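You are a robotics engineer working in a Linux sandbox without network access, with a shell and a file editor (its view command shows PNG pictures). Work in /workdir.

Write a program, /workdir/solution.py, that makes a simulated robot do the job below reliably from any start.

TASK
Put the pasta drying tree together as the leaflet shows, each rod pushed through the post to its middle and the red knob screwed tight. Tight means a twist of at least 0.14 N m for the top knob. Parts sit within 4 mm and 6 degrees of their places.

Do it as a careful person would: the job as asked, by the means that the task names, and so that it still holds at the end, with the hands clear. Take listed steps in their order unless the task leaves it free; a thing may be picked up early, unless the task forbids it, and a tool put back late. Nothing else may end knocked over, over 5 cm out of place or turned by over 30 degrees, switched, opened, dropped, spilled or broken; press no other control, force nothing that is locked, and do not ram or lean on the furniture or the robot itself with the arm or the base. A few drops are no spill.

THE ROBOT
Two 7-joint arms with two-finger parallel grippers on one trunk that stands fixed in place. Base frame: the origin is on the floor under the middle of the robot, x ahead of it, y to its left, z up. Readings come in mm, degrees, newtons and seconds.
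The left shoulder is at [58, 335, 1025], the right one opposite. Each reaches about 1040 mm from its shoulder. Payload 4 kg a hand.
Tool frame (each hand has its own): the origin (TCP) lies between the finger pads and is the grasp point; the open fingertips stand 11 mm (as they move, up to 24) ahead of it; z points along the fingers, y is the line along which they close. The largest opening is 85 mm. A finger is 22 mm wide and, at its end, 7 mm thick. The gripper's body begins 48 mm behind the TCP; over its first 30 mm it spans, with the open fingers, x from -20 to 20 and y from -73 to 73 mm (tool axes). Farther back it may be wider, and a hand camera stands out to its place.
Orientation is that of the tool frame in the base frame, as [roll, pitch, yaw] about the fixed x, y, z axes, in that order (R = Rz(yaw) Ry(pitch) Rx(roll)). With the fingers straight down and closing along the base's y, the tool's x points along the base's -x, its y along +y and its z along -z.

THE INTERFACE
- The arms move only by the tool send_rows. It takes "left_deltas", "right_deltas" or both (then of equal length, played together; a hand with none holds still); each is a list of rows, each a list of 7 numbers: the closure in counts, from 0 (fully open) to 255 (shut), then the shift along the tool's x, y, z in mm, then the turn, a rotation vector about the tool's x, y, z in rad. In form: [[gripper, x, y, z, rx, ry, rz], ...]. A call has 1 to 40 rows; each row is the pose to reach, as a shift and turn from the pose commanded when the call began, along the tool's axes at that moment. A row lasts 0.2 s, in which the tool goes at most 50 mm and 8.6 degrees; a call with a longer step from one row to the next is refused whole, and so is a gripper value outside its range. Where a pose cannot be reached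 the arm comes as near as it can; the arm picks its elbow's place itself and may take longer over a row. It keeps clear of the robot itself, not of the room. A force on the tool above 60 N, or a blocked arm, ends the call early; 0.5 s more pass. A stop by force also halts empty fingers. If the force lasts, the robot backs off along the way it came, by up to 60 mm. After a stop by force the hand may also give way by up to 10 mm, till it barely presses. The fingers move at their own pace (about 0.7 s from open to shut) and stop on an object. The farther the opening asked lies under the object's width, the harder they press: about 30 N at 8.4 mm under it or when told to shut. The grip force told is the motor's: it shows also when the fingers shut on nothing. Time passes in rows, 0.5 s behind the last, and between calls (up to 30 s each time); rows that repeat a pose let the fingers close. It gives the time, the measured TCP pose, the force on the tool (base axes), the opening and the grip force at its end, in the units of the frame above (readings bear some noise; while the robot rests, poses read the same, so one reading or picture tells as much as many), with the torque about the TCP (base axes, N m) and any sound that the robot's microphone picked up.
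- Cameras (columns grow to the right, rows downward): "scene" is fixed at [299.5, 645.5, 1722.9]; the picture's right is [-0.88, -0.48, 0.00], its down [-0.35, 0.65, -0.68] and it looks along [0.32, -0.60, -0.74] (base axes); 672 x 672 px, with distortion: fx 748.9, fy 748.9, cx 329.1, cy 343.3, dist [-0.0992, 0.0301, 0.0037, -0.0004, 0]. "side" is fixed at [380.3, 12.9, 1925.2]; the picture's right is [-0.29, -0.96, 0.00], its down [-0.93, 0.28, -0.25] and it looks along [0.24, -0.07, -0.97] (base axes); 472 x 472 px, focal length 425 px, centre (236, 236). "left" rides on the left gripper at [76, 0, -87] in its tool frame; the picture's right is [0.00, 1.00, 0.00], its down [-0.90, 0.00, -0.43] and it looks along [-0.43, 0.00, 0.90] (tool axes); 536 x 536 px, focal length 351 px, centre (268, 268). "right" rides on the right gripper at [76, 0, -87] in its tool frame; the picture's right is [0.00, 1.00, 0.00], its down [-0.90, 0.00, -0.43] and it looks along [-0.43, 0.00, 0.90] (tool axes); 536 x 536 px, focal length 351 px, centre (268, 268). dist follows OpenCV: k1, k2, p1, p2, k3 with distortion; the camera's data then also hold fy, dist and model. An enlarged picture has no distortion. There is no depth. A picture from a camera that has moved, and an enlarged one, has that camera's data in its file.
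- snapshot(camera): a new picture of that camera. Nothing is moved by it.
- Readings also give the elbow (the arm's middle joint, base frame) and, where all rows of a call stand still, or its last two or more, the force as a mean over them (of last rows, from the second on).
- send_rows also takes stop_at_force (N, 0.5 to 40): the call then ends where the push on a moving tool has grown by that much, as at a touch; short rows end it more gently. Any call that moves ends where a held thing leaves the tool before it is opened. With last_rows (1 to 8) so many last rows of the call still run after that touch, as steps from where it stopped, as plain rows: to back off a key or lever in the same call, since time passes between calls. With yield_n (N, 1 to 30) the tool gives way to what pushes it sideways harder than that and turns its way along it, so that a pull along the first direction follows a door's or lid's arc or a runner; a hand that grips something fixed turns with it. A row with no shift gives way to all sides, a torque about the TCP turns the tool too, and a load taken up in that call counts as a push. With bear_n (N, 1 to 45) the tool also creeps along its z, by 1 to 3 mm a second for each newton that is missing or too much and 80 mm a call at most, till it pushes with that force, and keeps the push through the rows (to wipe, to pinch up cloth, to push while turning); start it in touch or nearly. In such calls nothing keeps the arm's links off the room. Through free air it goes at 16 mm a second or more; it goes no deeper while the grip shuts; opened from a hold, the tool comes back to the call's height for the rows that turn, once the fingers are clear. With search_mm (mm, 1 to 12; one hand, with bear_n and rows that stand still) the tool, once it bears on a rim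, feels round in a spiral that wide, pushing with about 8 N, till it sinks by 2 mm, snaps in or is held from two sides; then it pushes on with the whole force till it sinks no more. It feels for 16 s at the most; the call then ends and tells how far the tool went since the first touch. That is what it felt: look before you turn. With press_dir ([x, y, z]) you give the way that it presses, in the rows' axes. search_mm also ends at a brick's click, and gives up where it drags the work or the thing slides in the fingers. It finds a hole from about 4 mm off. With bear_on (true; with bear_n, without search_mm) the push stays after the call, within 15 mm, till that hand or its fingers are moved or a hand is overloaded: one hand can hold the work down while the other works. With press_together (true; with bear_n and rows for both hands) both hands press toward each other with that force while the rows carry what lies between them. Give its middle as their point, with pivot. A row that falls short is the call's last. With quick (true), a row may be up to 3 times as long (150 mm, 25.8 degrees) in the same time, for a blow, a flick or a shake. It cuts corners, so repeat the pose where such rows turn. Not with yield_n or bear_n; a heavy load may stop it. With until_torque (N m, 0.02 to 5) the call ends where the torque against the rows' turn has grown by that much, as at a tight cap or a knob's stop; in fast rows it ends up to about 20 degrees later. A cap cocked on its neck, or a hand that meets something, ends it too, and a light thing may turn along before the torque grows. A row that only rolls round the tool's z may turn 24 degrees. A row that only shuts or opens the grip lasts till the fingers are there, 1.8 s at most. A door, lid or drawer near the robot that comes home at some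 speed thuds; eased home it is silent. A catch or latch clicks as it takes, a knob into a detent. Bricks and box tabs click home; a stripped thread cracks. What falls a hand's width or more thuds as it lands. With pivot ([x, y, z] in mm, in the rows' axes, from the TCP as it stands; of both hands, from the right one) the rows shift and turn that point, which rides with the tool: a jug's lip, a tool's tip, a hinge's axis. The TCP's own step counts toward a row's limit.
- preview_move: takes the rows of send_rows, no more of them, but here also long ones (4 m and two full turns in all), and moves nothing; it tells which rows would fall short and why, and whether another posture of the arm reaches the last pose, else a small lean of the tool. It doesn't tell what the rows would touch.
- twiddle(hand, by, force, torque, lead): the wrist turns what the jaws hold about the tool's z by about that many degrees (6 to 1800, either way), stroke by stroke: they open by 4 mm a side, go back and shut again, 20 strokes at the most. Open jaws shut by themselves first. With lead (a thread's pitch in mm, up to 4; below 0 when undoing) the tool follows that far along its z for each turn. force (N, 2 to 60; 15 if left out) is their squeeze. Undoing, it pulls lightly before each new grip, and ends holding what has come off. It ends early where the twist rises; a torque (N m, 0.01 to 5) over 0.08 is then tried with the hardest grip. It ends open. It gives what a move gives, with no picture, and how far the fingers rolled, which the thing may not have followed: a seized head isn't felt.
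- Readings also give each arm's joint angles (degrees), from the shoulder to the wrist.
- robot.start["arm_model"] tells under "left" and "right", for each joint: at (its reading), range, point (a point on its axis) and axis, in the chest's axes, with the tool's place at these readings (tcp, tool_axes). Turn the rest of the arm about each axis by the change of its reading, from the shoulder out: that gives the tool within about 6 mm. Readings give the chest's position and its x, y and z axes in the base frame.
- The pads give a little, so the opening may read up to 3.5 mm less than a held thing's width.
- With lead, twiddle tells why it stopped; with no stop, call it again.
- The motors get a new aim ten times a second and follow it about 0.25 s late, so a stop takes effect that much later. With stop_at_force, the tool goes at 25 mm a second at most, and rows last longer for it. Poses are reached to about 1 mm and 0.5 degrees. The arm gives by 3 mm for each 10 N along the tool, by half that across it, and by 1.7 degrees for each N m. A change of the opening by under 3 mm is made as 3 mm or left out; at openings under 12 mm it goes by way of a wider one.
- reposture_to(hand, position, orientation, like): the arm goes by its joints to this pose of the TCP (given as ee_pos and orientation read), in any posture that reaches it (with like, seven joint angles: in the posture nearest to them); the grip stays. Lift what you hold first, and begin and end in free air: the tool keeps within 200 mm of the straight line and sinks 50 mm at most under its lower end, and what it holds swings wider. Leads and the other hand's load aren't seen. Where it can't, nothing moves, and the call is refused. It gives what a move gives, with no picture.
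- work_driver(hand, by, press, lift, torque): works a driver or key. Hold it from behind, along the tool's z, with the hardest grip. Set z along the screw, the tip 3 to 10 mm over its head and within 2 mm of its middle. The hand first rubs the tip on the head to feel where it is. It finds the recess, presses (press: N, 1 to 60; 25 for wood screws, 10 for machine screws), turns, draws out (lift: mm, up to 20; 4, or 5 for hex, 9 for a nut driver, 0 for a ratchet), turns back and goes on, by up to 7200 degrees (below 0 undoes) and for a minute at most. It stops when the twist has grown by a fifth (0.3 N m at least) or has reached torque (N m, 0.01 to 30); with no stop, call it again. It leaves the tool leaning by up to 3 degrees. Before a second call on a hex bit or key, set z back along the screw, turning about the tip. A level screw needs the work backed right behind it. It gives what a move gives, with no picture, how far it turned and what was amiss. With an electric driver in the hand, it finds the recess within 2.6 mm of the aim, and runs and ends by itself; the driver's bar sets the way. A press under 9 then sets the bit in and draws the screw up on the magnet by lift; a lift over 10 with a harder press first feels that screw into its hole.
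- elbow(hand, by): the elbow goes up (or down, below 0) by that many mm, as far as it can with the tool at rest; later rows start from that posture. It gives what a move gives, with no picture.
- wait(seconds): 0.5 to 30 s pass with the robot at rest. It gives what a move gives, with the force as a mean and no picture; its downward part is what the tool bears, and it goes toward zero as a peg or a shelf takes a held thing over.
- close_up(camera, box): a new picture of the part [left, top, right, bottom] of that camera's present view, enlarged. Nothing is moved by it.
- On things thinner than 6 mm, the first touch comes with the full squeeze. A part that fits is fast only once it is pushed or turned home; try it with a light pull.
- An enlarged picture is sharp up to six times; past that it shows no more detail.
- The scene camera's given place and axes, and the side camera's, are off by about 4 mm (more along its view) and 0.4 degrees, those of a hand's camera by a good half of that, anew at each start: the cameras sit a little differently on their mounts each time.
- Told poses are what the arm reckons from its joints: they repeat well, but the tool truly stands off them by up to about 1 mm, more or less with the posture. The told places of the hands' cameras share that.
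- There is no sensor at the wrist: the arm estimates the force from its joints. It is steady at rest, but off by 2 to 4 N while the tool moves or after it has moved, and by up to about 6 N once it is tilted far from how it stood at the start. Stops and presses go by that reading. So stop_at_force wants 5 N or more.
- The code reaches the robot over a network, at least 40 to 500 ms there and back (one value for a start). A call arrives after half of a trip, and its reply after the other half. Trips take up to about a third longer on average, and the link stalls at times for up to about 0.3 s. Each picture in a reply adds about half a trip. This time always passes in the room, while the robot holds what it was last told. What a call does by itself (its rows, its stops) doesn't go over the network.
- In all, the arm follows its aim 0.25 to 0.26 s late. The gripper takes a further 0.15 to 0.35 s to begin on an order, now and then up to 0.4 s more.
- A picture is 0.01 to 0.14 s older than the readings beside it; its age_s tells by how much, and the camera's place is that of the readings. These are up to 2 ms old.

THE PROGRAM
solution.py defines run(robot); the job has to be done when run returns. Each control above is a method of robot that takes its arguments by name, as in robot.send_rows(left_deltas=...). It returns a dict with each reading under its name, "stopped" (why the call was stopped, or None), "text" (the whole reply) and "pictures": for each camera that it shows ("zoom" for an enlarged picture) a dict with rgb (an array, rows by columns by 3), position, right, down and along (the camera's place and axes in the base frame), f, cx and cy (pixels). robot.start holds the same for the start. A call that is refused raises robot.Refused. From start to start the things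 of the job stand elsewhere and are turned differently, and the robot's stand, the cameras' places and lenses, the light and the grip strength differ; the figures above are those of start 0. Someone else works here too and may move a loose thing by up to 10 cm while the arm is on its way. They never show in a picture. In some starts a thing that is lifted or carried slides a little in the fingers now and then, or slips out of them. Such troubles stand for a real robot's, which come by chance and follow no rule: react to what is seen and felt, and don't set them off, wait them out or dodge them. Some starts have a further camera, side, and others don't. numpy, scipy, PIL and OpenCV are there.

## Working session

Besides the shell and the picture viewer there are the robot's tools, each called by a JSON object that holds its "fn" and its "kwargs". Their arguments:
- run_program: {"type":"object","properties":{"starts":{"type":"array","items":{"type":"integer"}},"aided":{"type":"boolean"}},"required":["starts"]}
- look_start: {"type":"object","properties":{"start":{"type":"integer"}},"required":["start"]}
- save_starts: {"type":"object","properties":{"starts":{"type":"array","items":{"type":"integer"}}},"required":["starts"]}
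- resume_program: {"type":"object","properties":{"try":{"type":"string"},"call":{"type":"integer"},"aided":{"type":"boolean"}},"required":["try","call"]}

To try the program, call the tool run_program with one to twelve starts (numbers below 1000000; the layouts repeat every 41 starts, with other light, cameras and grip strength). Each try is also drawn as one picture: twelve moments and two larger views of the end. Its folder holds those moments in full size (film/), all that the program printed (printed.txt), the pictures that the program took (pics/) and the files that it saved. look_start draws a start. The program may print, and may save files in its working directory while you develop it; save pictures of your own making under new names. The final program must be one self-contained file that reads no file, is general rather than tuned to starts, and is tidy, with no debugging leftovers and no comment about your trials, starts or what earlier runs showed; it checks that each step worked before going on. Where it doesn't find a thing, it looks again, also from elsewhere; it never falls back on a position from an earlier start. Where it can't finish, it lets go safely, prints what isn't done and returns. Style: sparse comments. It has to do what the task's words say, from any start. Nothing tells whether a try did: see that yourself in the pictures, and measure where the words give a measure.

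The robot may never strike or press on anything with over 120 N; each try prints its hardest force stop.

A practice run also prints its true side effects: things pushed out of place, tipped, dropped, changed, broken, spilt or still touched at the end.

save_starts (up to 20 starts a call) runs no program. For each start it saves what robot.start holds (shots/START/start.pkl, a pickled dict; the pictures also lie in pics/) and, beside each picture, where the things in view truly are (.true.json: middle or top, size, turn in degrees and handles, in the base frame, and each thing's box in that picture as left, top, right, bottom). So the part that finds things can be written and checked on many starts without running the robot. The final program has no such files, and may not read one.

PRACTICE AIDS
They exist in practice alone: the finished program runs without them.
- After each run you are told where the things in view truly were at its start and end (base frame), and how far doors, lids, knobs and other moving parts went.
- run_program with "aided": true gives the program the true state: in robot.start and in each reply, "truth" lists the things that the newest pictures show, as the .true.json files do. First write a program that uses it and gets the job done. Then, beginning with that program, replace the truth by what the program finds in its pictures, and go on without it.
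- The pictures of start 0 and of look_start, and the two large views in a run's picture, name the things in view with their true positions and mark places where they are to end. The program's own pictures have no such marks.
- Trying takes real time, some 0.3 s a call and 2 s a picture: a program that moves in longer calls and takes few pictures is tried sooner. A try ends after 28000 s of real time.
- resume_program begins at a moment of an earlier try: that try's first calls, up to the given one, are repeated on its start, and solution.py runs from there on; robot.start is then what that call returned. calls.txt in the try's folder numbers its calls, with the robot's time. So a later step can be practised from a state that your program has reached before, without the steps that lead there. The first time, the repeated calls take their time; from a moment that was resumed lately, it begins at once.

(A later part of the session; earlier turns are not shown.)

```bash
cd /workdir && wc -l src/* && cat src/a_geo.py src/b_parts.py src/c_arm.py
```

```text
  183 src/a_geo.py
  179 src/b_parts.py
  201 src/c_arm.py
  255 src/d_vis.py
  232 src/e_find.py
  286 src/f_scene.py
  578 src/g_job.py
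 1914 total
"""Puts the pasta drying tree together: post into the foot, eight rods from the bottom up, knob on top."""
import itertools
import warnings
from collections import namedtuple
from contextlib import suppress
from functools import partial

import cv2
import numpy as np
from scipy.spatial.transform import Rotation

warnings.filterwarnings('ignore', 'Gimbal lock')

X, Y, UP = np.eye(3)

# Sizes in mm. A part's frame has z along its axis: the foot's and a board's lie in their top faces,
# the post's and the knob's in their lower ends, a rod's in its middle.
TABLE = 740.0
BOARD_HALF, BOARD_HEIGHT, CRADLE_HEIGHT = (150.0, 130.0), 10.0, 14.0
FOOT_HALF, FOOT_HEIGHT, SOCKET_DEPTH = 80.0, 30.0, 24.0
POST_HALF, POST_LENGTH, STUD = 16.0, 250.0, 12.0
HOLES = [85.0 + 20 * i for i in range(8)]
ROD_HALF, ROD_RADIUS = 140.0, 5.0
KNOB_RADIUS, KNOB_WAIST, KNOB_HEIGHT, THREAD = 18.0, 24.0, 40.0, 1.25
KNOB_NECK = [(0, 12), (14.3, 12)]
KNOB_HEAD = [(14.3, 12), (19, 17.4), (30, 18), (37, 14.2), (40, 7)]


class Trouble(Exception):
    """A step didn't work out."""


class NoWay(Trouble):
    """A hand can't get to a pose."""


class Missing(Trouble):
    """A part isn't where it was looked for."""


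# ---------------------------------------------------------------- geometry

def unit(v):
    v = np.asarray(v, float)
    return v / np.linalg.norm(v, axis=-1, keepdims=True)


def heading(angle):
    return np.array([np.cos(np.radians(angle)), np.sin(np.radians(angle)), 0.0])


def bearing(v):
    return np.degrees(np.arctan2(v[1], v[0]))


def wrap(angle, period=360):
    return (angle + period / 2) % period - period / 2


def turn(axis, angle):
    return Rotation.from_rotvec(unit(axis) * np.radians(angle)).as_matrix()


def pose(place=(0, 0, 0), axes=np.eye(3)):
    T = np.eye(4)
    T[:3, :3], T[:3, 3] = axes, place
    return T


def frame(place, z, x=(.001, 0, -1)):
    z = unit(z)
    x = unit(x - np.dot(x, z) * z)
    return pose(place, np.column_stack([x, np.cross(z, x), z]))


def stance(place, course, pitch):
    """A tool pose that points along a course, pitched down, with the camera on top."""
    c, s = np.cos(np.radians(pitch)), np.sin(np.radians(pitch))
    return frame(place, c * heading(course) - s * UP, s * heading(course) + c * UP)


def inv(T):
    return np.linalg.inv(T)


def apply(T, points):
    return np.asarray(points, float) @ T[:3, :3].T + T[:3, 3]


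def shifted(T, shift):
    return pose(T[:3, 3] + shift, T[:3, :3])


def along(T, distance):
    return shifted(T, distance * T[:3, 2])


def turned(T, axis, angle, pivot):
    R = turn(axis, angle)
    return pose(pivot - R @ pivot, R) @ T


def nudged(T, twist):
    """T moved by a shift (mm) and a turn (degrees) in its own axes."""
    return T @ pose(twist[:3], Rotation.from_rotvec(np.radians(twist[3:6])).as_matrix())


def twist_between(A, B):
    D = inv(A) @ B
    return np.r_[D[:3, 3], np.degrees(Rotation.from_matrix(D[:3, :3]).as_rotvec())]


def apart(A, B):
    twist = twist_between(A, B)
    return np.linalg.norm(twist[:3]), np.linalg.norm(twist[3:])


def tilt(T):
    return np.degrees(np.arccos(np.clip(T[2, 2], -1, 1)))


def squared_up(T, like):
    """The quarter turn of an upright frame that comes nearest to another frame."""
    course = bearing(like[:3, 0])
    return pose(T[:3, 3], turn(UP, course + wrap(bearing(T[:3, 0]) - course, 90)))


def between(start, stops, step, angle, ease=False):
    poses = []
    for stop in stops:
        far, wide = apart(start, stop)
        n = max(1, int(np.ceil(max(far / step, wide / angle) * (1.6 if ease else 1))))
        shares = np.arange(1, n + 1) / n
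        twist = twist_between(start, stop)
        poses += [nudged(start, twist * share) for share in ((1 - np.cos(np.pi * shares)) / 2 if ease else shares)]
        start = stop
    return poses


def block(T, low, high):
    low, high = np.array(low, float), np.array(high, float)
    return T @ pose((low + high) / 2), np.abs(high - low) / 2


def placed(T, blocks, growth=0.0):
    return [(T @ B, half + growth) for B, half in blocks]


def skin(blocks, spacing=9.0):
    """Points on the edges and faces of boxes; coarser on big ones."""
    points = []
    for T, half in blocks:
        pitch = max(spacing, half.min() / 2)
        grid = np.array(list(itertools.product(*[np.linspace(-h, h, int(2 * h / pitch) + 2) for h in half])))
        points.append(apply(T, grid[(np.abs(grid) > half - 1e-6).any(1)]))
    return np.vstack(points)


def clearance(poses, points, blocks, most=60.0):
    """For each pose, the least distance from the points that ride on it to any of the boxes."""
    centre = (points.min(0) + points.max(0)) / 2
    radius = np.linalg.norm(points - centre, axis=1).max()
    least = np.full(len(poses), most)
    for T, half in blocks:
        local = inv(T) @ np.asarray(poses)
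        near = np.linalg.norm(np.maximum(np.abs(local[:, :3, :3] @ centre + local[:, :3, 3]) - half, 0), axis=1)
        near = near < radius + least
        if near.any():
            gaps = np.abs(local[near, :3, :3] @ points.T + local[near, :3, 3:]) - half[:, None]
            least[near] = np.minimum(least[near], gaps.max(1).min(1))
    return least


def unhidden(eye, points, blocks):
    free = np.ones(len(points), bool)
    for T, half in blocks:
        start = apply(inv(T), eye)
        if (np.abs(start) > half + 3).any():
            way = apply(inv(T), points) - start + 1e-9
            a, b = (-half - 1 - start) / way, (half + 1 - start) / way
            enter, leave = np.minimum(a, b).max(1), np.maximum(a, b).min(1)
            free &= ~((enter < leave) & (enter > 0) & (enter < 1))
    return free
# ---------------------------------------------------------------- parts

# How a hand holds a part that stands upright: at what height, pitched how far, how deep between the pads
# and how far off the part's axis.
Hold = namedtuple('Hold', 'height pitch sink rise', defaults=(12.0, 0.0))


def gripping(hold, spin):
    return along(stance(hold.height * UP - hold.rise * heading(spin), spin, hold.pitch), -hold.sink)


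def stroke(a, b, spacing=6.0, trim=2.0):
    """Rows of point and tangent along a straight edge."""
    a, b = np.array(a, float), np.array(b, float)
    length = np.linalg.norm(b - a)
    steps = np.linspace(trim, length - trim, int(length / spacing) + 2)[:, None]
    return np.hstack([a + steps * unit(b - a), 0 * steps + unit(b - a)])


def ring(centre, u, v, radius, n=12):
    a = np.linspace(0, 2 * np.pi, n, endpoint=False)[:, None]
    return np.hstack([centre + radius * (np.cos(a) * u + np.sin(a) * v), np.cos(a) * v - np.sin(a) * u])


def box_edges(box, eye, spacings):
    corners, edges = np.array(box, float), []
    facing = np.array([eye < corners[0], eye > corners[1]])
    for k, spacing in enumerate(spacings):
        i, j = (k + 1) % 3, (k + 2) % 3
        for s, t in itertools.product((0, 1), repeat=2):
            if spacing and (facing[s, i] or facing[t, j]):
                a, b = corners.copy()
                a[i], a[j] = b[i], b[j] = corners[s, i], corners[t, j]
                edges.append(stroke(a, b, spacing))
    return np.vstack(edges)


def hole_axis(i):
    return X if i % 2 else Y


class Part:
    """A thing with a pose, boxes that enclose it, and the edges that it shows to an eye in its own frame."""
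    centre, boxes, askew, riders = 0.0, [], 5.0, ()
    give = (3, .4, 3, .4, 4, .6)

    def __init__(self, T):
        self.pose = T

    @property
    def middle(self):
        return apply(self.pose, self.centre * UP)

    @property
    def axis(self):
        return self.pose[:3, 2]

    def blocks(self, T=None):
        return [block(self.pose if T is None else T, low, high) for low, high in self.boxes]

    def corners(self, T=None):
        return apply(self.pose if T is None else T, list(itertools.product(*zip(*self.boxes[0]))))

    def frames(self):
        return [self.pose]

    def settle(self):
        """Lays a part that nearly rests on a level surface right onto it."""
        T = self.frames()[0]
        upward = max(np.vstack([T[:3, :3].T, -T[:3, :3].T]), key=lambda v: v[2])
        lean = np.degrees(np.arccos(min(upward[2], 1)))
        if lean < self.askew:
            T = turned(T, np.cross(upward, UP) + 1e-9, lean, self.middle)
            drop = min(TABLE + np.array(self.levels) - self.corners(T)[:, 2].min(), key=abs)
            self.pose = shifted(T, drop * UP) if abs(drop) < 5.5 else self.pose


class Foot(Part):
    name, play = 'foot', (2, 2, .3, 0, 0, 1)
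    boxes = [((-FOOT_HALF, -FOOT_HALF, -FOOT_HEIGHT), (FOOT_HALF, FOOT_HALF, 0))]

    def outline(self, eye):
        return box_edges(self.boxes[0], eye, (6, 6, 6))


class Board(Part):
    boxes = [(-np.r_[BOARD_HALF, BOARD_HEIGHT], np.r_[BOARD_HALF, 0])]
    boxes += [((x - 7, -48, 0), (x + 7, 122, 20)) for x in (-80, 80)]

    def outline(self, eye):
        return box_edges(self.boxes[0], eye, (10, 10, 0))


class Post(Part):
    name, centre, width, opening, levels = 'post', POST_LENGTH / 2, 2 * POST_HALF, 58.0, (0, BOARD_HEIGHT)
    boxes = [((-POST_HALF, -POST_HALF, 0), (POST_HALF, POST_HALF, POST_LENGTH)),
             ((-4, -4, POST_LENGTH), (4, 4, POST_LENGTH + STUD))]
    play = (2, 2, .5, .4, .4, 1)
    spins = (0, 90, 180, 270)
    slips = (0, 12, 1.5), (2, 18, 1.5), (4, 14, .7)
    holds = [Hold(115, 0), Hold(100, 0), Hold(125, -8), Hold(150, -15), Hold(125, 20), Hold(140, 40),
             Hold(150, 140), Hold(150, 160), Hold(170, 180), Hold(110, -40), Hold(110, -25), Hold(110, 205)]

    def outline(self, eye):
        edges = [box_edges(self.boxes[0], eye, (3, 3, 6))]
        for i, height in enumerate(HOLES):
            out = hole_axis(i) * np.sign(eye @ hole_axis(i))
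            centre = (POST_HALF - 1) * out + height * UP
            if unit(eye - centre) @ out > .4:
                edges.append(ring(centre, UP, np.cross(out, UP), 5.5))
        # From above, the knob can hide the post; its top rods still show where it is.
        for i in range(8 - len(self.riders), 8) if eye[2] - POST_LENGTH > np.linalg.norm(eye[:2]) else ():
            across = ROD_RADIUS * unit(np.cross(eye - HOLES[i] * UP, hole_axis(i)))
            edges += [stroke(*(HOLES[i] * UP + s * across + t * reach * hole_axis(i) for reach in (20, 60)), 3)
                      for s, t in itertools.product((-1, 1), repeat=2)]
        return np.vstack(edges)


class Rod(Part):
    name, width, opening, askew = 'rod', 2 * ROD_RADIUS, 28.0, 1.5
    levels = (0, BOARD_HEIGHT, BOARD_HEIGHT + CRADLE_HEIGHT)
    boxes = [((-ROD_RADIUS, -ROD_RADIUS, -ROD_HALF), (ROD_RADIUS, ROD_RADIUS, ROD_HALF))]
    spins = (0, -15, 15, -30, 30)
    slips = (0, 12, 1), (4, 20, .4)
    holds = [Hold(height, pitch, 12, rise) for rise in (0, 7, 13) for height, pitch in (
        (-45, -50), (-45, -38), (-65, -50), (-65, -38), (-45, -24), (-72, -24), (-100, -50), (-100, -38))]
    pushes = [Hold(height, -50) for height in (-45, -80, -115, 70, 10)]
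    pushes += [Hold(-127, pitch) for pitch in (-78, -65, -55)] + [Hold(-110, pitch) for pitch in (-30, 0)]

    def frames(self):
        return [frame(self.middle, s * self.axis) for s in (1, -1)]

    def outline(self, eye):
        toward = unit(eye * [1, 1, 0])
        across = np.cross(UP, toward)
        edges = [stroke(s * ROD_RADIUS * across - ROD_HALF * UP, s * ROD_RADIUS * across + ROD_HALF * UP, 6, 5)
                 for s in (-1, 1)]
        for s in (-1, 1):
            rims = [s * ROD_HALF * UP + t * 3 * toward for t in (-1, 1)]
            rims += [s * (ROD_HALF - 3) * UP + t * ROD_RADIUS * toward for t in (-1, 1)]
            rim = max(rims, key=lambda p: s * (p[2] - eye[2]) / (np.linalg.norm(eye[:2]) - p @ toward))
            edges.append(stroke(rim - 1.5 * across, rim + 1.5 * across, .5, 0))
        return np.vstack(edges)


class Knob(Part):
    name, centre, width, opening, askew = 'knob', 22.0, 2 * KNOB_RADIUS, 52.0, 8.0
    levels = (0, BOARD_HEIGHT, FOOT_HEIGHT)
    boxes = [((-KNOB_RADIUS, -KNOB_RADIUS, 0), (KNOB_RADIUS, KNOB_RADIUS, KNOB_HEIGHT))]
    give = (3, .4, 3, 2, 4, .6)
    spins = range(0, 360, 15)
    slips = (0, 12, 1.5), (2, 18, 1.5), (4, 36, 4)
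    holds = [Hold(KNOB_WAIST, pitch) for pitch in (55, 45, 35, 65, 25, 15, 5, 125, 135, 145, 115, 155, 165, 175)]
    holds += [Hold(KNOB_WAIST - 3, pitch) for pitch in (210, 220, 235, -30, -40, -55, -15, 195)]
    rims = [np.vstack([ring(z * UP, X, Y, radius, 36)[:, :3] for z, radius in profile])
            for profile in (KNOB_NECK, KNOB_HEAD)]

    def frames(self):
        return [frame(self.pose[:3, 3], self.axis)]

    def outline(self, eye):
        lens = inv(frame(eye, KNOB_WAIST * UP - eye))

        def drawn(points):
            p = apply(lens, points)
            return (p[:, :2] / p[:, 2:] * np.linalg.norm(eye)).astype(np.float32)
        hulls = [rims[cv2.convexHull(drawn(rims), returnPoints=False)[:, 0]] for rims in self.rims]
        edges = []
        for hull, other in (hulls, hulls[::-1]):
            loop = np.vstack([hull, hull[:1]])
            run = np.r_[0, np.cumsum(np.linalg.norm(np.diff(drawn(loop), axis=0), axis=1) + 1e-6)]
            at = np.arange(0, run[-1], 1.5)
            k = np.searchsorted(run, at, 'right') - 1
            way = loop[k + 1] - loop[k]
            points = loop[k] + way * ((at - run[k]) / np.diff(run)[k])[:, None]
            border = drawn(other)
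            clear = [cv2.pointPolygonTest(border, p.tolist(), True) < -1 for p in drawn(points)]
            edges.append(np.hstack([points, unit(way + 1e-9)])[clear])
        return np.vstack(edges)
# ---------------------------------------------------------------- arms

UPPER_ARM, FOREARM, HAND = 420.8, 314.4, 309.5
LIMITS = np.array([[-170, 170], [-121, 121], [-150, 150], [10, 140], [-140, 140], [-112, 112], [-168, 168]])
SIGNS = {'left': np.array([-1, 1, 1, 1, 1, 1, 1]), 'right': np.array([1, 1, -1, 1, -1, 1, -1])}
CAMERA = pose((76, 0, -87), np.array([[0, 1, 0], [-.9026, 0, -.4305], [-.4305, 0, .9026]]).T)
WIDE = 85.0


def aim(target, course, elevation, distance, roll=0.0):
    """A tool pose whose camera looks down at a target, which shows a little above the picture's middle."""
    sight = stance(target, course, elevation)[:3, 2]
    T = stance(target - distance * sight, course, elevation + 11)
    return turned(frame(T[:3, 3], T[:3, 2], T[:3, 1]), sight, roll, T[:3, 3]) @ inv(CAMERA)


def link(a, b, radius):
    return block(frame(a, b - a), (-radius, -radius, 0), (radius, radius, np.linalg.norm(b - a)))


def hand_blocks(gap):
    tip, y, span = 24 - 13 * (gap / WIDE) ** 2, gap / 2, 62 + 13 * gap / WIDE
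    boxes = [((-20, -span, -98), (20, span, -50)), ((-38, -38, -160), (38, 38, -85)),
             ((-57, -22, -120), (-35, 22, -80)), ((66, -14, -114), (97, 14, -82)),
             ((35, -50, -160), (80, 50, -138)), ((-50, -50, -360), (50, 50, -160))]
    for s in (-1, 1):
        boxes += [((-11, s * y, tip - 12), (11, s * (y + 8), tip)),
                  ((-11, s * y, tip - 48), (11, s * (y + 14), tip - 12)),
                  ((-19, s * y, tip - 70), (19, s * (y + 32), tip - 48))]
    return [block(np.eye(4), a, b) for a, b in boxes]


def zyz(M):
    return np.stack([np.arctan2(M[:, 1, 2], M[:, 0, 2]), np.arccos(np.clip(M[:, 2, 2], -1, 1)),
                     np.arctan2(M[:, 2, 1], -M[:, 2, 0])], -1)


class Arm:
    def __init__(self, robot, name, readings):
        self.robot, self.name, self.readings = robot, name, readings
        self.side = 1 if name == 'left' else -1
        self.shoulder = np.array(readings['chest position']) + [60, 332 * self.side, 0]
        self.rest = stance([470, 470 * self.side, 1090], -15 * self.side, 55)
        self.goal, self.opening = self.pose, WIDE
        self.mount = np.eye(4)
        self.held = self.grip = self.source = self.exit = None
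        self.barred = []

    def read(self, key):
        return np.array(self.readings[f'{self.name}_{key}'], float)

    @property
    def pose(self):
        return pose(self.read('ee_pos'), Rotation.from_euler('xyz', self.read('orientation'), degrees=True).as_matrix())

    @property
    def gap(self):
        return float(self.read('finger_gap'))

    @property
    def joints(self):
        return self.read('joint angles')

    @property
    def cramped(self):
        return (np.clip(self.joints, *LIMITS.T) != self.joints).any()

    def grips(self, part):
        return -4 < self.gap - part.width < 3

    def links(self, joints):
        """For rows of joint angles, the frames at the far ends of the upper arm, the forearm and the hand."""
        angles, frames = joints * SIGNS[self.name], [np.tile(pose(self.shoulder), (len(joints), 1, 1))]
        for order, some, length in (('ZYZ', angles[:, :3], UPPER_ARM), ('Y', angles[:, 3:4], FOREARM),
                                    ('ZYZ', angles[:, 4:], HAND)):
            T = frames[-1].copy()
            T[:, :3, :3] = T[:, :3, :3] @ Rotation.from_euler(order, some, degrees=True).as_matrix()
            frames.append(T @ pose(length * UP))
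        return frames[1], frames[2], frames[3] * [-1, -1, 1, 1]

    def postures(self, T):
        """Joint angles that reach T, and how comfortable each is (below 0: of no use)."""
        line = T[:3, 3] - HAND * T[:3, 2] - self.shoulder
        reach = np.linalg.norm(line)
        bend = (reach ** 2 - UPPER_ARM ** 2 - FOREARM ** 2) / (2 * UPPER_ARM * FOREARM)
        if abs(bend) >= 1:
            return np.zeros((1, 7)), np.array([-99.0])
        axis = line / reach
        top = unit(UP - axis[2] * axis)
        swivel = np.radians(np.arange(-120, 121, 6))[:, None]
        run = (UPPER_ARM ** 2 + reach ** 2 - FOREARM ** 2) / (2 * reach)
        elbow = run * axis + np.sqrt(UPPER_ARM ** 2 - run ** 2) * (
            np.cos(swivel) * top + np.sin(swivel) * np.cross(axis, top))
        upper, fore = elbow / UPPER_ARM, (line - elbow) / FOREARM
        hinge = unit(np.cross(upper, fore))
        first = zyz(np.stack([np.cross(hinge, upper), hinge, upper], -1))
        wrist = zyz(np.stack([np.cross(hinge, fore), hinge, fore], 1) @ T[:3, :3] * [-1, -1, 1])
        joints = np.vstack([np.column_stack([first, np.full(len(first), np.arccos(bend)), w])
                            for w in (wrist, wrist * [1, -1, 1] + [np.pi, 0, np.pi])])
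        joints = wrap(np.degrees(joints) * SIGNS[self.name])
        room = np.minimum(joints - LIMITS[:, 0], LIMITS[:, 1] - joints).min(1)
        return joints, np.minimum(room, np.tile(np.minimum(elbow[:, 2] + 100, elbow[:, 1] * self.side + 200), 2) / 5)

    def comfort(self, *poses):
        return min(self.postures(T)[1].max() for T in poses)

    def ease(self, poses):
        """The postures for the first pose, and how comfortable the arm stays as it goes on through the others."""
        first, least = self.postures(poses[0])
        joints = first
        for T in poses[1:]:
            options, comfort = self.postures(T)
            nearest = np.linalg.norm(joints[:, None] - options, axis=2).argmin(1)
            joints, least = options[nearest], np.minimum(least, comfort[nearest])
        return first, least

    def shuns(self, *poses):
        """How often the hand has found no way to poses like these."""
        return sum((np.array(apart(T, barred)) < (45, 12)).all() for T in poses for barred in self.barred)

    def hand(self):
        """The hand's boxes in the tool's frame, with what it holds."""
        return hand_blocks(self.held.width) + self.held.blocks(self.grip) if self.held else hand_blocks(self.opening)

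    def blocks(self):
        T = self.pose
        wrist, elbow = T[:3, 3] - HAND * T[:3, 2], self.read('elbow')
        return placed(T, hand_blocks(max(self.gap, 0))) + [link(elbow, wrist, 55), link(self.shoulder, elbow, 60)]

    def carrying(self, T):
        """The tool pose that brings the held part to T."""
        return T @ inv(self.held.pose) @ self.goal

    def rows(self, poses):
        rows, last = [], np.zeros(3)
        for T in poses:
            twist = twist_between(self.goal, T)
            spin = np.radians(twist[3:])
            last = min(spin, spin - 2 * np.pi * unit(spin + 1e-12), key=lambda v: np.linalg.norm(v - last))
            rows.append([int(round(255 - 3 * self.opening)), *twist[:3].tolist(), *last.tolist()])
        return {self.name + '_deltas': rows}

    def note(self, reply, goal):
        self.readings.update(reply)
        self.goal = self.pose if reply['stopped'] or 'out of reach' in reply['text'] else goal
        if self.held and not self.grips(self.held):
            raise Trouble(f'the {self.held.name} slipped out of the {self.name} hand')
        if self.held:
            self.held.pose = self.pose @ self.grip
        return reply['stopped']

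    def play(self, poses, **options):
        """Runs through the poses; returns why the arm was stopped, if it was."""
        for i in range(0, len(poses), 40):
            piece = poses[i:i + 40]
            stopped = self.note(self.robot.send_rows(**self.rows(piece), **options), piece[-1])
            if stopped:
                return stopped
        return None

    def go(self, *stops, step=45.0):
        stopped = self.play(between(self.goal, stops, min(step, 35) if self.held else step, 8, ease=True))
        if stopped:
            raise Trouble(f'the {self.name} hand was stopped ({stopped})')
        if (np.array(apart(self.pose, stops[-1])) > (8, 4)).any():
            raise NoWay(f"the {self.name} hand didn't get where it was sent")

    def feel(self, stop, force, step=4.0):
        return self.play(between(self.goal, [stop], step, 2), stop_at_force=force)

    def jaws(self, opening):
        self.opening = opening
        self.play([self.goal])

    def bend(self, joints, goal=None):
        """Goes straight by the joints, in pieces along which the tool keeps near a line."""
        if not self.held and abs(self.gap - self.opening) > 5:
            self.jaws(self.opening)
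        steps = np.linspace(self.joints, joints, 9)
        tools = self.links(steps)[2]
        path = tools[:, :3, 3]
        bow = np.linalg.norm(path - np.linspace(path[0], path[-1], 9), axis=1).max()
        if bow > 110 or path[:, 2].min() < path[[0, -1], 2].min() - 30 or np.ptp(steps, axis=0).max() > 90:
            self.bend(steps[4])
            return self.bend(joints, goal)
        T = tools[-1] if goal is None else goal
        try:
            reply = self.robot.reposture_to(
                hand=self.name, position=T[:3, 3].tolist(), like=joints.tolist(),
                orientation=Rotation.from_matrix(T[:3, :3]).as_euler('xyz', degrees=True).tolist())
        except self.robot.Refused:
            raise NoWay(f"the {self.name} arm can't change its posture") from None
        if self.note(reply, T):
            raise Trouble(f'the {self.name} arm was stopped while it changed its posture')

    def follows(self, stops):
        for step, angle in ((70, 15), (140, 30), (300, 60)):
            poses = between(self.goal, stops, step, angle)
            if len(poses) <= 40:
                return 'fall short' not in self.robot.preview_move(**self.rows(poses))['text']
        return False
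```

```bash
cd /workdir && cat src/f_scene.py
```

```text
# ---------------------------------------------------------------- moving among the things

MARGIN, STANDOFF = 28.0, 80.0
Plan = namedtuple('Plan', 'cost arm part hold grip pick place lead')


def shifts(side):
    return [np.array([-back, out * side, up], float)
            for up, back, out in itertools.product((0, 50, 130, 260), (0, 110, 220), (0, 130))]


def detours(start, goal, side):
    """Routes as lists of stops, the shortest first."""
    middle = nudged(start, twist_between(start, goal) / 2)
    routes = [(0, [goal])]
    for shift in shifts(side)[1:]:
        a, m, b = (shifted(T, shift) for T in (start, middle, goal))
        for stops in ([a, b, goal], [m, goal], [a, goal], [b, goal]):
            legs = np.diff([T[:3, 3] for T in [start] + stops], axis=0)
            routes.append((np.linalg.norm(legs, axis=1).sum() + 40 * len(stops) - shift[0], stops))
    return [stops for _, stops in sorted(routes, key=lambda route: route[0])]


def connect(start, goal, clear, tries, rng):
    """Postures that lead from one to another by clear, straight moves of the joints."""
    if clear(start, goal):
        return [goal]
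    trees = [[start]], [[goal]]
    for n in range(tries):
        via = np.clip(start + rng.random() * (goal - start) + rng.normal(0, 10 + n / 6, 7), *LIMITS.T)
        if not clear(via, via):
            continue
        paths = [min(tree, key=lambda path: np.linalg.norm(path[-1] - via)) for tree in trees]
        joined = [clear(path[-1], via) for path in paths]
        if all(joined):
            rest, way = paths[0][1:] + [via] + paths[1][::-1], [start]
            while rest:
                k = next(k for k in range(len(rest))[::-1] if not k or clear(way[-1], rest[k]))
                way, rest = way + [rest[k]], rest[k + 1:]
            return way[1:]
        for tree, path in itertools.compress(zip(trees, paths), joined):
            tree.append(path + [via])
    return []


class Scene:
    """What is known to stand where, and how the hands move and look among it."""

    def __init__(self, robot):
        self.robot = robot
        readings = dict(robot.start)
        self.arms = [Arm(robot, name, readings) for name in ('left', 'right')]
        self.foot = self.post = self.knob = None
        self.boards, self.loose, self.fitted = [], [], []
        self.table = block(pose(), (300, -1500, 0), (1600, 1500, TABLE))
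        self.unseen = [block(pose(), (300, -1500, 0), (1600, 1500, TABLE + 80))]
        self.bounds = [block(pose(), (-600, -1500, 0), (1600, 1500, TABLE + 50)),
                       block(pose(), (-600, -1500, 1560), (1600, 1500, 2000)),
                       block(pose(), (-600, -1500, 0), (40, 1500, 2000))]
        self.bounds += [link(arm.shoulder * [1, 1, 0], arm.shoulder + 60 * UP, 60) for arm in self.arms]
        self.rng = np.random.default_rng(0)
        self.tries, self.margin = 40, MARGIN

    def other(self, arm):
        return self.arms[arm is self.arms[0]]

    def parts(self):
        return [part for part in (self.foot, self.post, self.knob, *self.loose, *self.fitted) if part]

    def obstacles(self, *skip):
        return [self.table] + self.unseen + [
            box for thing in self.boards + self.parts() if thing not in skip for box in thing.blocks()]

    def around(self, arm):
        return self.obstacles(arm.held) + placed(np.eye(4), self.other(arm).blocks(), 15)

    def free(self, arm, start, stops, blocks):
        """Whether straight moves keep their distance; they may begin and end close to things."""
        poses = [start] + between(start, stops, 20, 5)
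        room = clearance(poses, skin(arm.hand()), blocks)
        ramp = 3.0 * np.maximum(np.arange(len(poses)) - 2, 0)
        needed = np.minimum(self.margin, np.minimum(room[0] + ramp, max(room[-1], 4) + ramp[::-1]) - 1)
        return (room >= needed).all() and arm.comfort(*poses[:0:-3]) > -8

    def room(self, arm, hand, joints, blocks):
        """How far an arm and its load stay from things and from itself, in each posture."""
        upper, fore, tool = arm.links(joints)
        bone = np.arange(0, -301, -20)[:, None] * UP
        return np.min([clearance(tool, hand, blocks + self.bounds),
                       clearance(inv(upper) @ tool, hand, [link(0 * UP, -UPPER_ARM * UP, 55)]),
                       clearance(upper, bone, blocks, 115.0) - 55, clearance(fore, bone, blocks, 115.0) - 55], 0)

    def portals(self, arm, T, blocks):
        """Poses in free air near T."""
        hand = skin(arm.hand())
        near = [T, along(T, -60)] + [shifted(T, shift) for shift in sorted(shifts(arm.side), key=np.linalg.norm)[1:]]
        return (P for P in near if arm.comfort(P) > 0 and clearance([P], hand, blocks + self.bounds)[0] > MARGIN)

    def glide(self, arm, goal, then):
        """Takes a hand to a goal along straight lines, if the arm can follow them."""
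        blocks = self.around(arm)
        routes = (stops for stops in detours(arm.goal, goal, arm.side)
                  if arm.comfort(*stops) > 0 and self.free(arm, arm.goal, stops, blocks))
        with suppress(NoWay):
            for stops in itertools.islice(routes, 4):
                if arm.follows(stops + then):
                    arm.go(*stops)
                    return True
        return False

    def swing(self, arm, goal, then, keep_off):
        """Takes a hand to a goal by the joints, into an easy posture."""
        blocks, hand = self.around(arm), skin(arm.hand())
        entries = (P for P in self.portals(arm, goal, blocks) if self.free(arm, P, [goal], blocks))
        for entry in itertools.islice(entries, 3):
            joints, comfort = arm.ease([entry] + between(entry, [goal] + then, 40, 10))
            room = self.room(arm, hand, joints, blocks + keep_off)
            merit = np.minimum(comfort, 25) + np.minimum(room, 50) / 2 - (
                np.abs(joints[:, [2, 4, 6]]).sum(1) + np.abs(joints - arm.joints).max(1)) / 15
            merit[(comfort <= 0) | (room < 10)] = -np.inf
            for _ in range(2):
                best = joints[merit.argmax()]
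                with suppress(NoWay):
                    if merit.max() > -np.inf and self.reach(arm, best, entry) and arm.follows([goal] + then):
                        if entry is not goal:
                            arm.go(goal)
                        return True
                merit[np.abs(joints - best).max(1) < 35] = -np.inf
        return False

    def reach(self, arm, joints, T):
        """Takes an arm out into free air and on by its joints to a posture there."""
        blocks, hand = self.around(arm), skin(arm.hand())
        exits = (P for P in self.portals(arm, arm.goal, blocks) if self.free(arm, arm.goal, [P], blocks))
        for P in itertools.islice(exits, 4):
            if P is arm.goal:
                break
            if arm.follows([P]):
                arm.go(P)
                break
        ends = np.array([arm.joints, joints])
        tight = self.room(arm, hand, ends, blocks)

        def clear(a, b):
            steps = np.linspace(a, b, int(np.abs(b - a).max() / 1.5) + 1)
            needed = np.minimum(MARGIN, (tight + np.abs(steps[:, None] - ends).max(2)).min(1) - 1)
            return all((self.room(arm, hand, steps[::k], blocks) >= needed[::k]).all() for k in (8, 1))
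        way = connect(*ends, clear, self.tries, self.rng)
        for n, posture in enumerate(way, 1):
            arm.bend(posture, T if n == len(way) else None)
        return bool(way)

    def move(self, arm, goal, then=(), keep_off=(), tries=200, margin=MARGIN):
        self.tries, self.margin = tries, margin
        glide = partial(self.glide, arm, goal, list(then))
        swing = partial(self.swing, arm, goal, list(then), list(keep_off))
        near = (np.array(apart(arm.goal, goal)) < (150, 20)).all()
        return (near or arm.held) and glide() and not arm.cramped or swing() or glide()

    def travel(self, arm, goal, *then, keep_off=()):
        """Takes a hand to a goal, in a posture from which it can go on through the further poses."""
        other, move = self.other(arm), partial(self.move, arm, goal, then, keep_off)
        if move(tries=40):
            return
        if not other.held and other.exit is None and apart(other.goal, other.rest)[0] > 5:
            self.move(other, other.rest)
        if not (move() or move(margin=MARGIN / 2)):
            arm.barred.append(goal)
            raise NoWay(f'the {arm.name} hand finds no way')

    def leave(self, arm):
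        if arm.exit is not None:
            goal, arm.exit = arm.exit, None
            arm.go(goal, step=20)

    def look(self, arm, points=None, things=None):
        """A picture from a hand, enlarged to the points."""
        if points is None:
            picture = self.robot.snapshot(camera=arm.name)['pictures'][arm.name]
        else:
            lens = self.robot.start['pictures'][arm.name]
            size = len(lens['rgb'])
            seen = apply(inv(arm.pose @ CAMERA), points)
            uv = np.clip(size / 2 + lens['f'] * seen[:, :2] / np.maximum(seen[:, 2:], 20), 0, size)
            half = np.clip(np.ptp(uv, axis=0).max() / 2 + 16, size / 12, size / 2 - 1)
            middle = np.clip((uv.min(0) + uv.max(0)) / 2, half + .5, size - half - .5)
            box = np.r_[middle - half, middle + half].tolist()
            picture = self.robot.close_up(camera=arm.name, box=box)['pictures']['zoom']
        return View(picture, arm, self.arms + (self.parts() if things is None else things))

    def watch(self, arm, points, course, elevation, distance, skip=(), keep_off=(), roll=0.0):
        """Brings a camera to where it sees the points, as nearly as it can from the given side."""
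        arm.opening = WIDE
        other, hand = self.other(arm), skin(arm.hand())
        busy = placed(np.eye(4), other.blocks() + list(keep_off), 15) if other.held or keep_off else []
        screens = self.obstacles(*skip) + (other.blocks() if busy else [])
        options = []
        for aside, rise, back in itertools.product(range(-60, 61, 15), (0, -8, 12, 25), (0, 70)):
            T = aim(points.mean(0), course + aside, min(elevation + rise, 75), distance + back, roll)
            comfort = arm.comfort(T)
            if comfort > 3 and clearance([T], hand, self.obstacles() + self.bounds[1:] + busy)[0] > MARGIN + 2:
                hidden = 1 - unhidden((T @ CAMERA)[:3, 3], points, screens).mean()
                options.append((abs(aside) + 1.5 * abs(rise) + back / 5 + 150 * hidden - min(comfort, 20), T))
        for _ in range(min(len(options), 3)):
            _, T = min(options, key=lambda option: option[0] + 100 * arm.shuns(option[1]))
            try:
                return self.travel(arm, T, keep_off=keep_off)
            except NoWay:
                continue
        raise NoWay(f'the {arm.name} camera finds no place to look from')

    def usable(self, arm, hold, kind, frames, blocks, leads, spins=None):
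        """The tool poses at which an arm can have this hold on a part in one of the frames, with their costs."""
        hand, found = skin(hand_blocks(kind.opening)), []
        for (T, lead), spin in itertools.product(zip(frames, leads), spins or kind.spins):
            tool = T @ gripping(hold, spin)
            if tool[2, 2] > .3 or abs(tool[2, 1]) > .55 and not spins:
                continue
            path = [tool, shifted(tool, lead / 2), shifted(tool, lead), along(tool, -STANDOFF / 2), along(tool, -STANDOFF)]
            comfort = arm.comfort(*path[::2])
            if comfort > 0:
                room = clearance(path, hand, blocks, 12.0)
                if room.min() > .5:
                    cost = 40 * abs(tool[2, 1]) + 60 * arm.shuns(*path[2::2]) + max(-arm.side * tool[1, 3] - 100, 0) / 5
                    found.append((cost - min(comfort, 25) - room.min(), inv(tool) @ T, tool, lead))
        return found

    def choose(self, parts, spots, leads, extra=()):
        """Which arm takes which part how, so that it can bring it to one of the spots from its lead."""
        kind, plans = type(parts[0]), []
        for rank, hold in enumerate(kind.holds):
            if plans and min(plan.cost for plan in plans) < 5 * rank - 60:
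                break
            for arm in self.arms:
                places = self.usable(arm, hold, kind, spots, self.obstacles(*parts) + list(extra), leads)
                for part in parts if places else ():
                    picks = self.usable(arm, hold, kind, part.frames(), self.obstacles(part) + list(extra), [20 * UP] * 2)
                    plans += [Plan(5 * rank + a + b + np.dot(apart(pick, place), (.03, .1)),
                                   arm, part, hold, grip, pick, place, lead)
                              for a, grip, pick, _ in picks for b, _, place, lead in places]
        return min(plans, key=lambda plan: plan.cost, default=None)

    def grasp(self, plan):
        """Looks at a part once more from close by, and closes the jaws on it."""
        arm, part = plan.arm, plan.part
        part.pose = before = plan.pick @ plan.grip
        arm.opening = part.opening
        self.travel(arm, along(plan.pick, -STANDOFF), plan.pick)
        if refit([self.look(arm, part.corners())], part, 12, 4 * (part is not self.knob))[0] < .4:
            raise Trouble(f"the {part.name} isn't where it was")
        if apart(before, part.pose)[0] > 10:
            raise Trouble(f'the {part.name} has moved')
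        self.close_on(arm, part, part.pose @ inv(plan.grip), plan.hold.rise > 10)
        arm.source = part.pose

    def close_on(self, arm, part, tool, low=False):
        arm.exit = arm.goal
        arm.go(along(tool, -35))
        if arm.feel(tool, 8) or low and arm.feel(shifted(tool, -6 * UP), 6, 1):
            if apart(arm.pose, tool)[0] > 8:
                raise Trouble(f'the {arm.name} hand met something on its way to the {part.name}')
            arm.go(shifted(arm.goal, 1.5 * UP))
        arm.jaws(0)
        if not arm.grips(part):
            arm.jaws(part.opening)
            raise Trouble(f'the {arm.name} hand missed the {part.name}')
        arm.held, arm.grip = part, inv(arm.pose) @ part.pose

    def bring(self, plan):
        """Takes the part and carries it to its lead."""
        arm = plan.arm
        self.grasp(plan)
        arm.exit = None
        arm.go(shifted(arm.goal, 20 * UP), step=12)
        self.travel(arm, shifted(plan.place, plan.lead), plan.place)
        arm.exit = arm.goal

    def release(self, arm):
        part, arm.held = arm.held, None
        arm.jaws(part.opening)
        arm.exit = along(arm.goal, -STANDOFF)
        self.leave(arm)

    def set_down(self, arm, tool):
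        arm.feel(shifted(tool, -1.5 * UP), 5, 3)
        self.release(arm)
```

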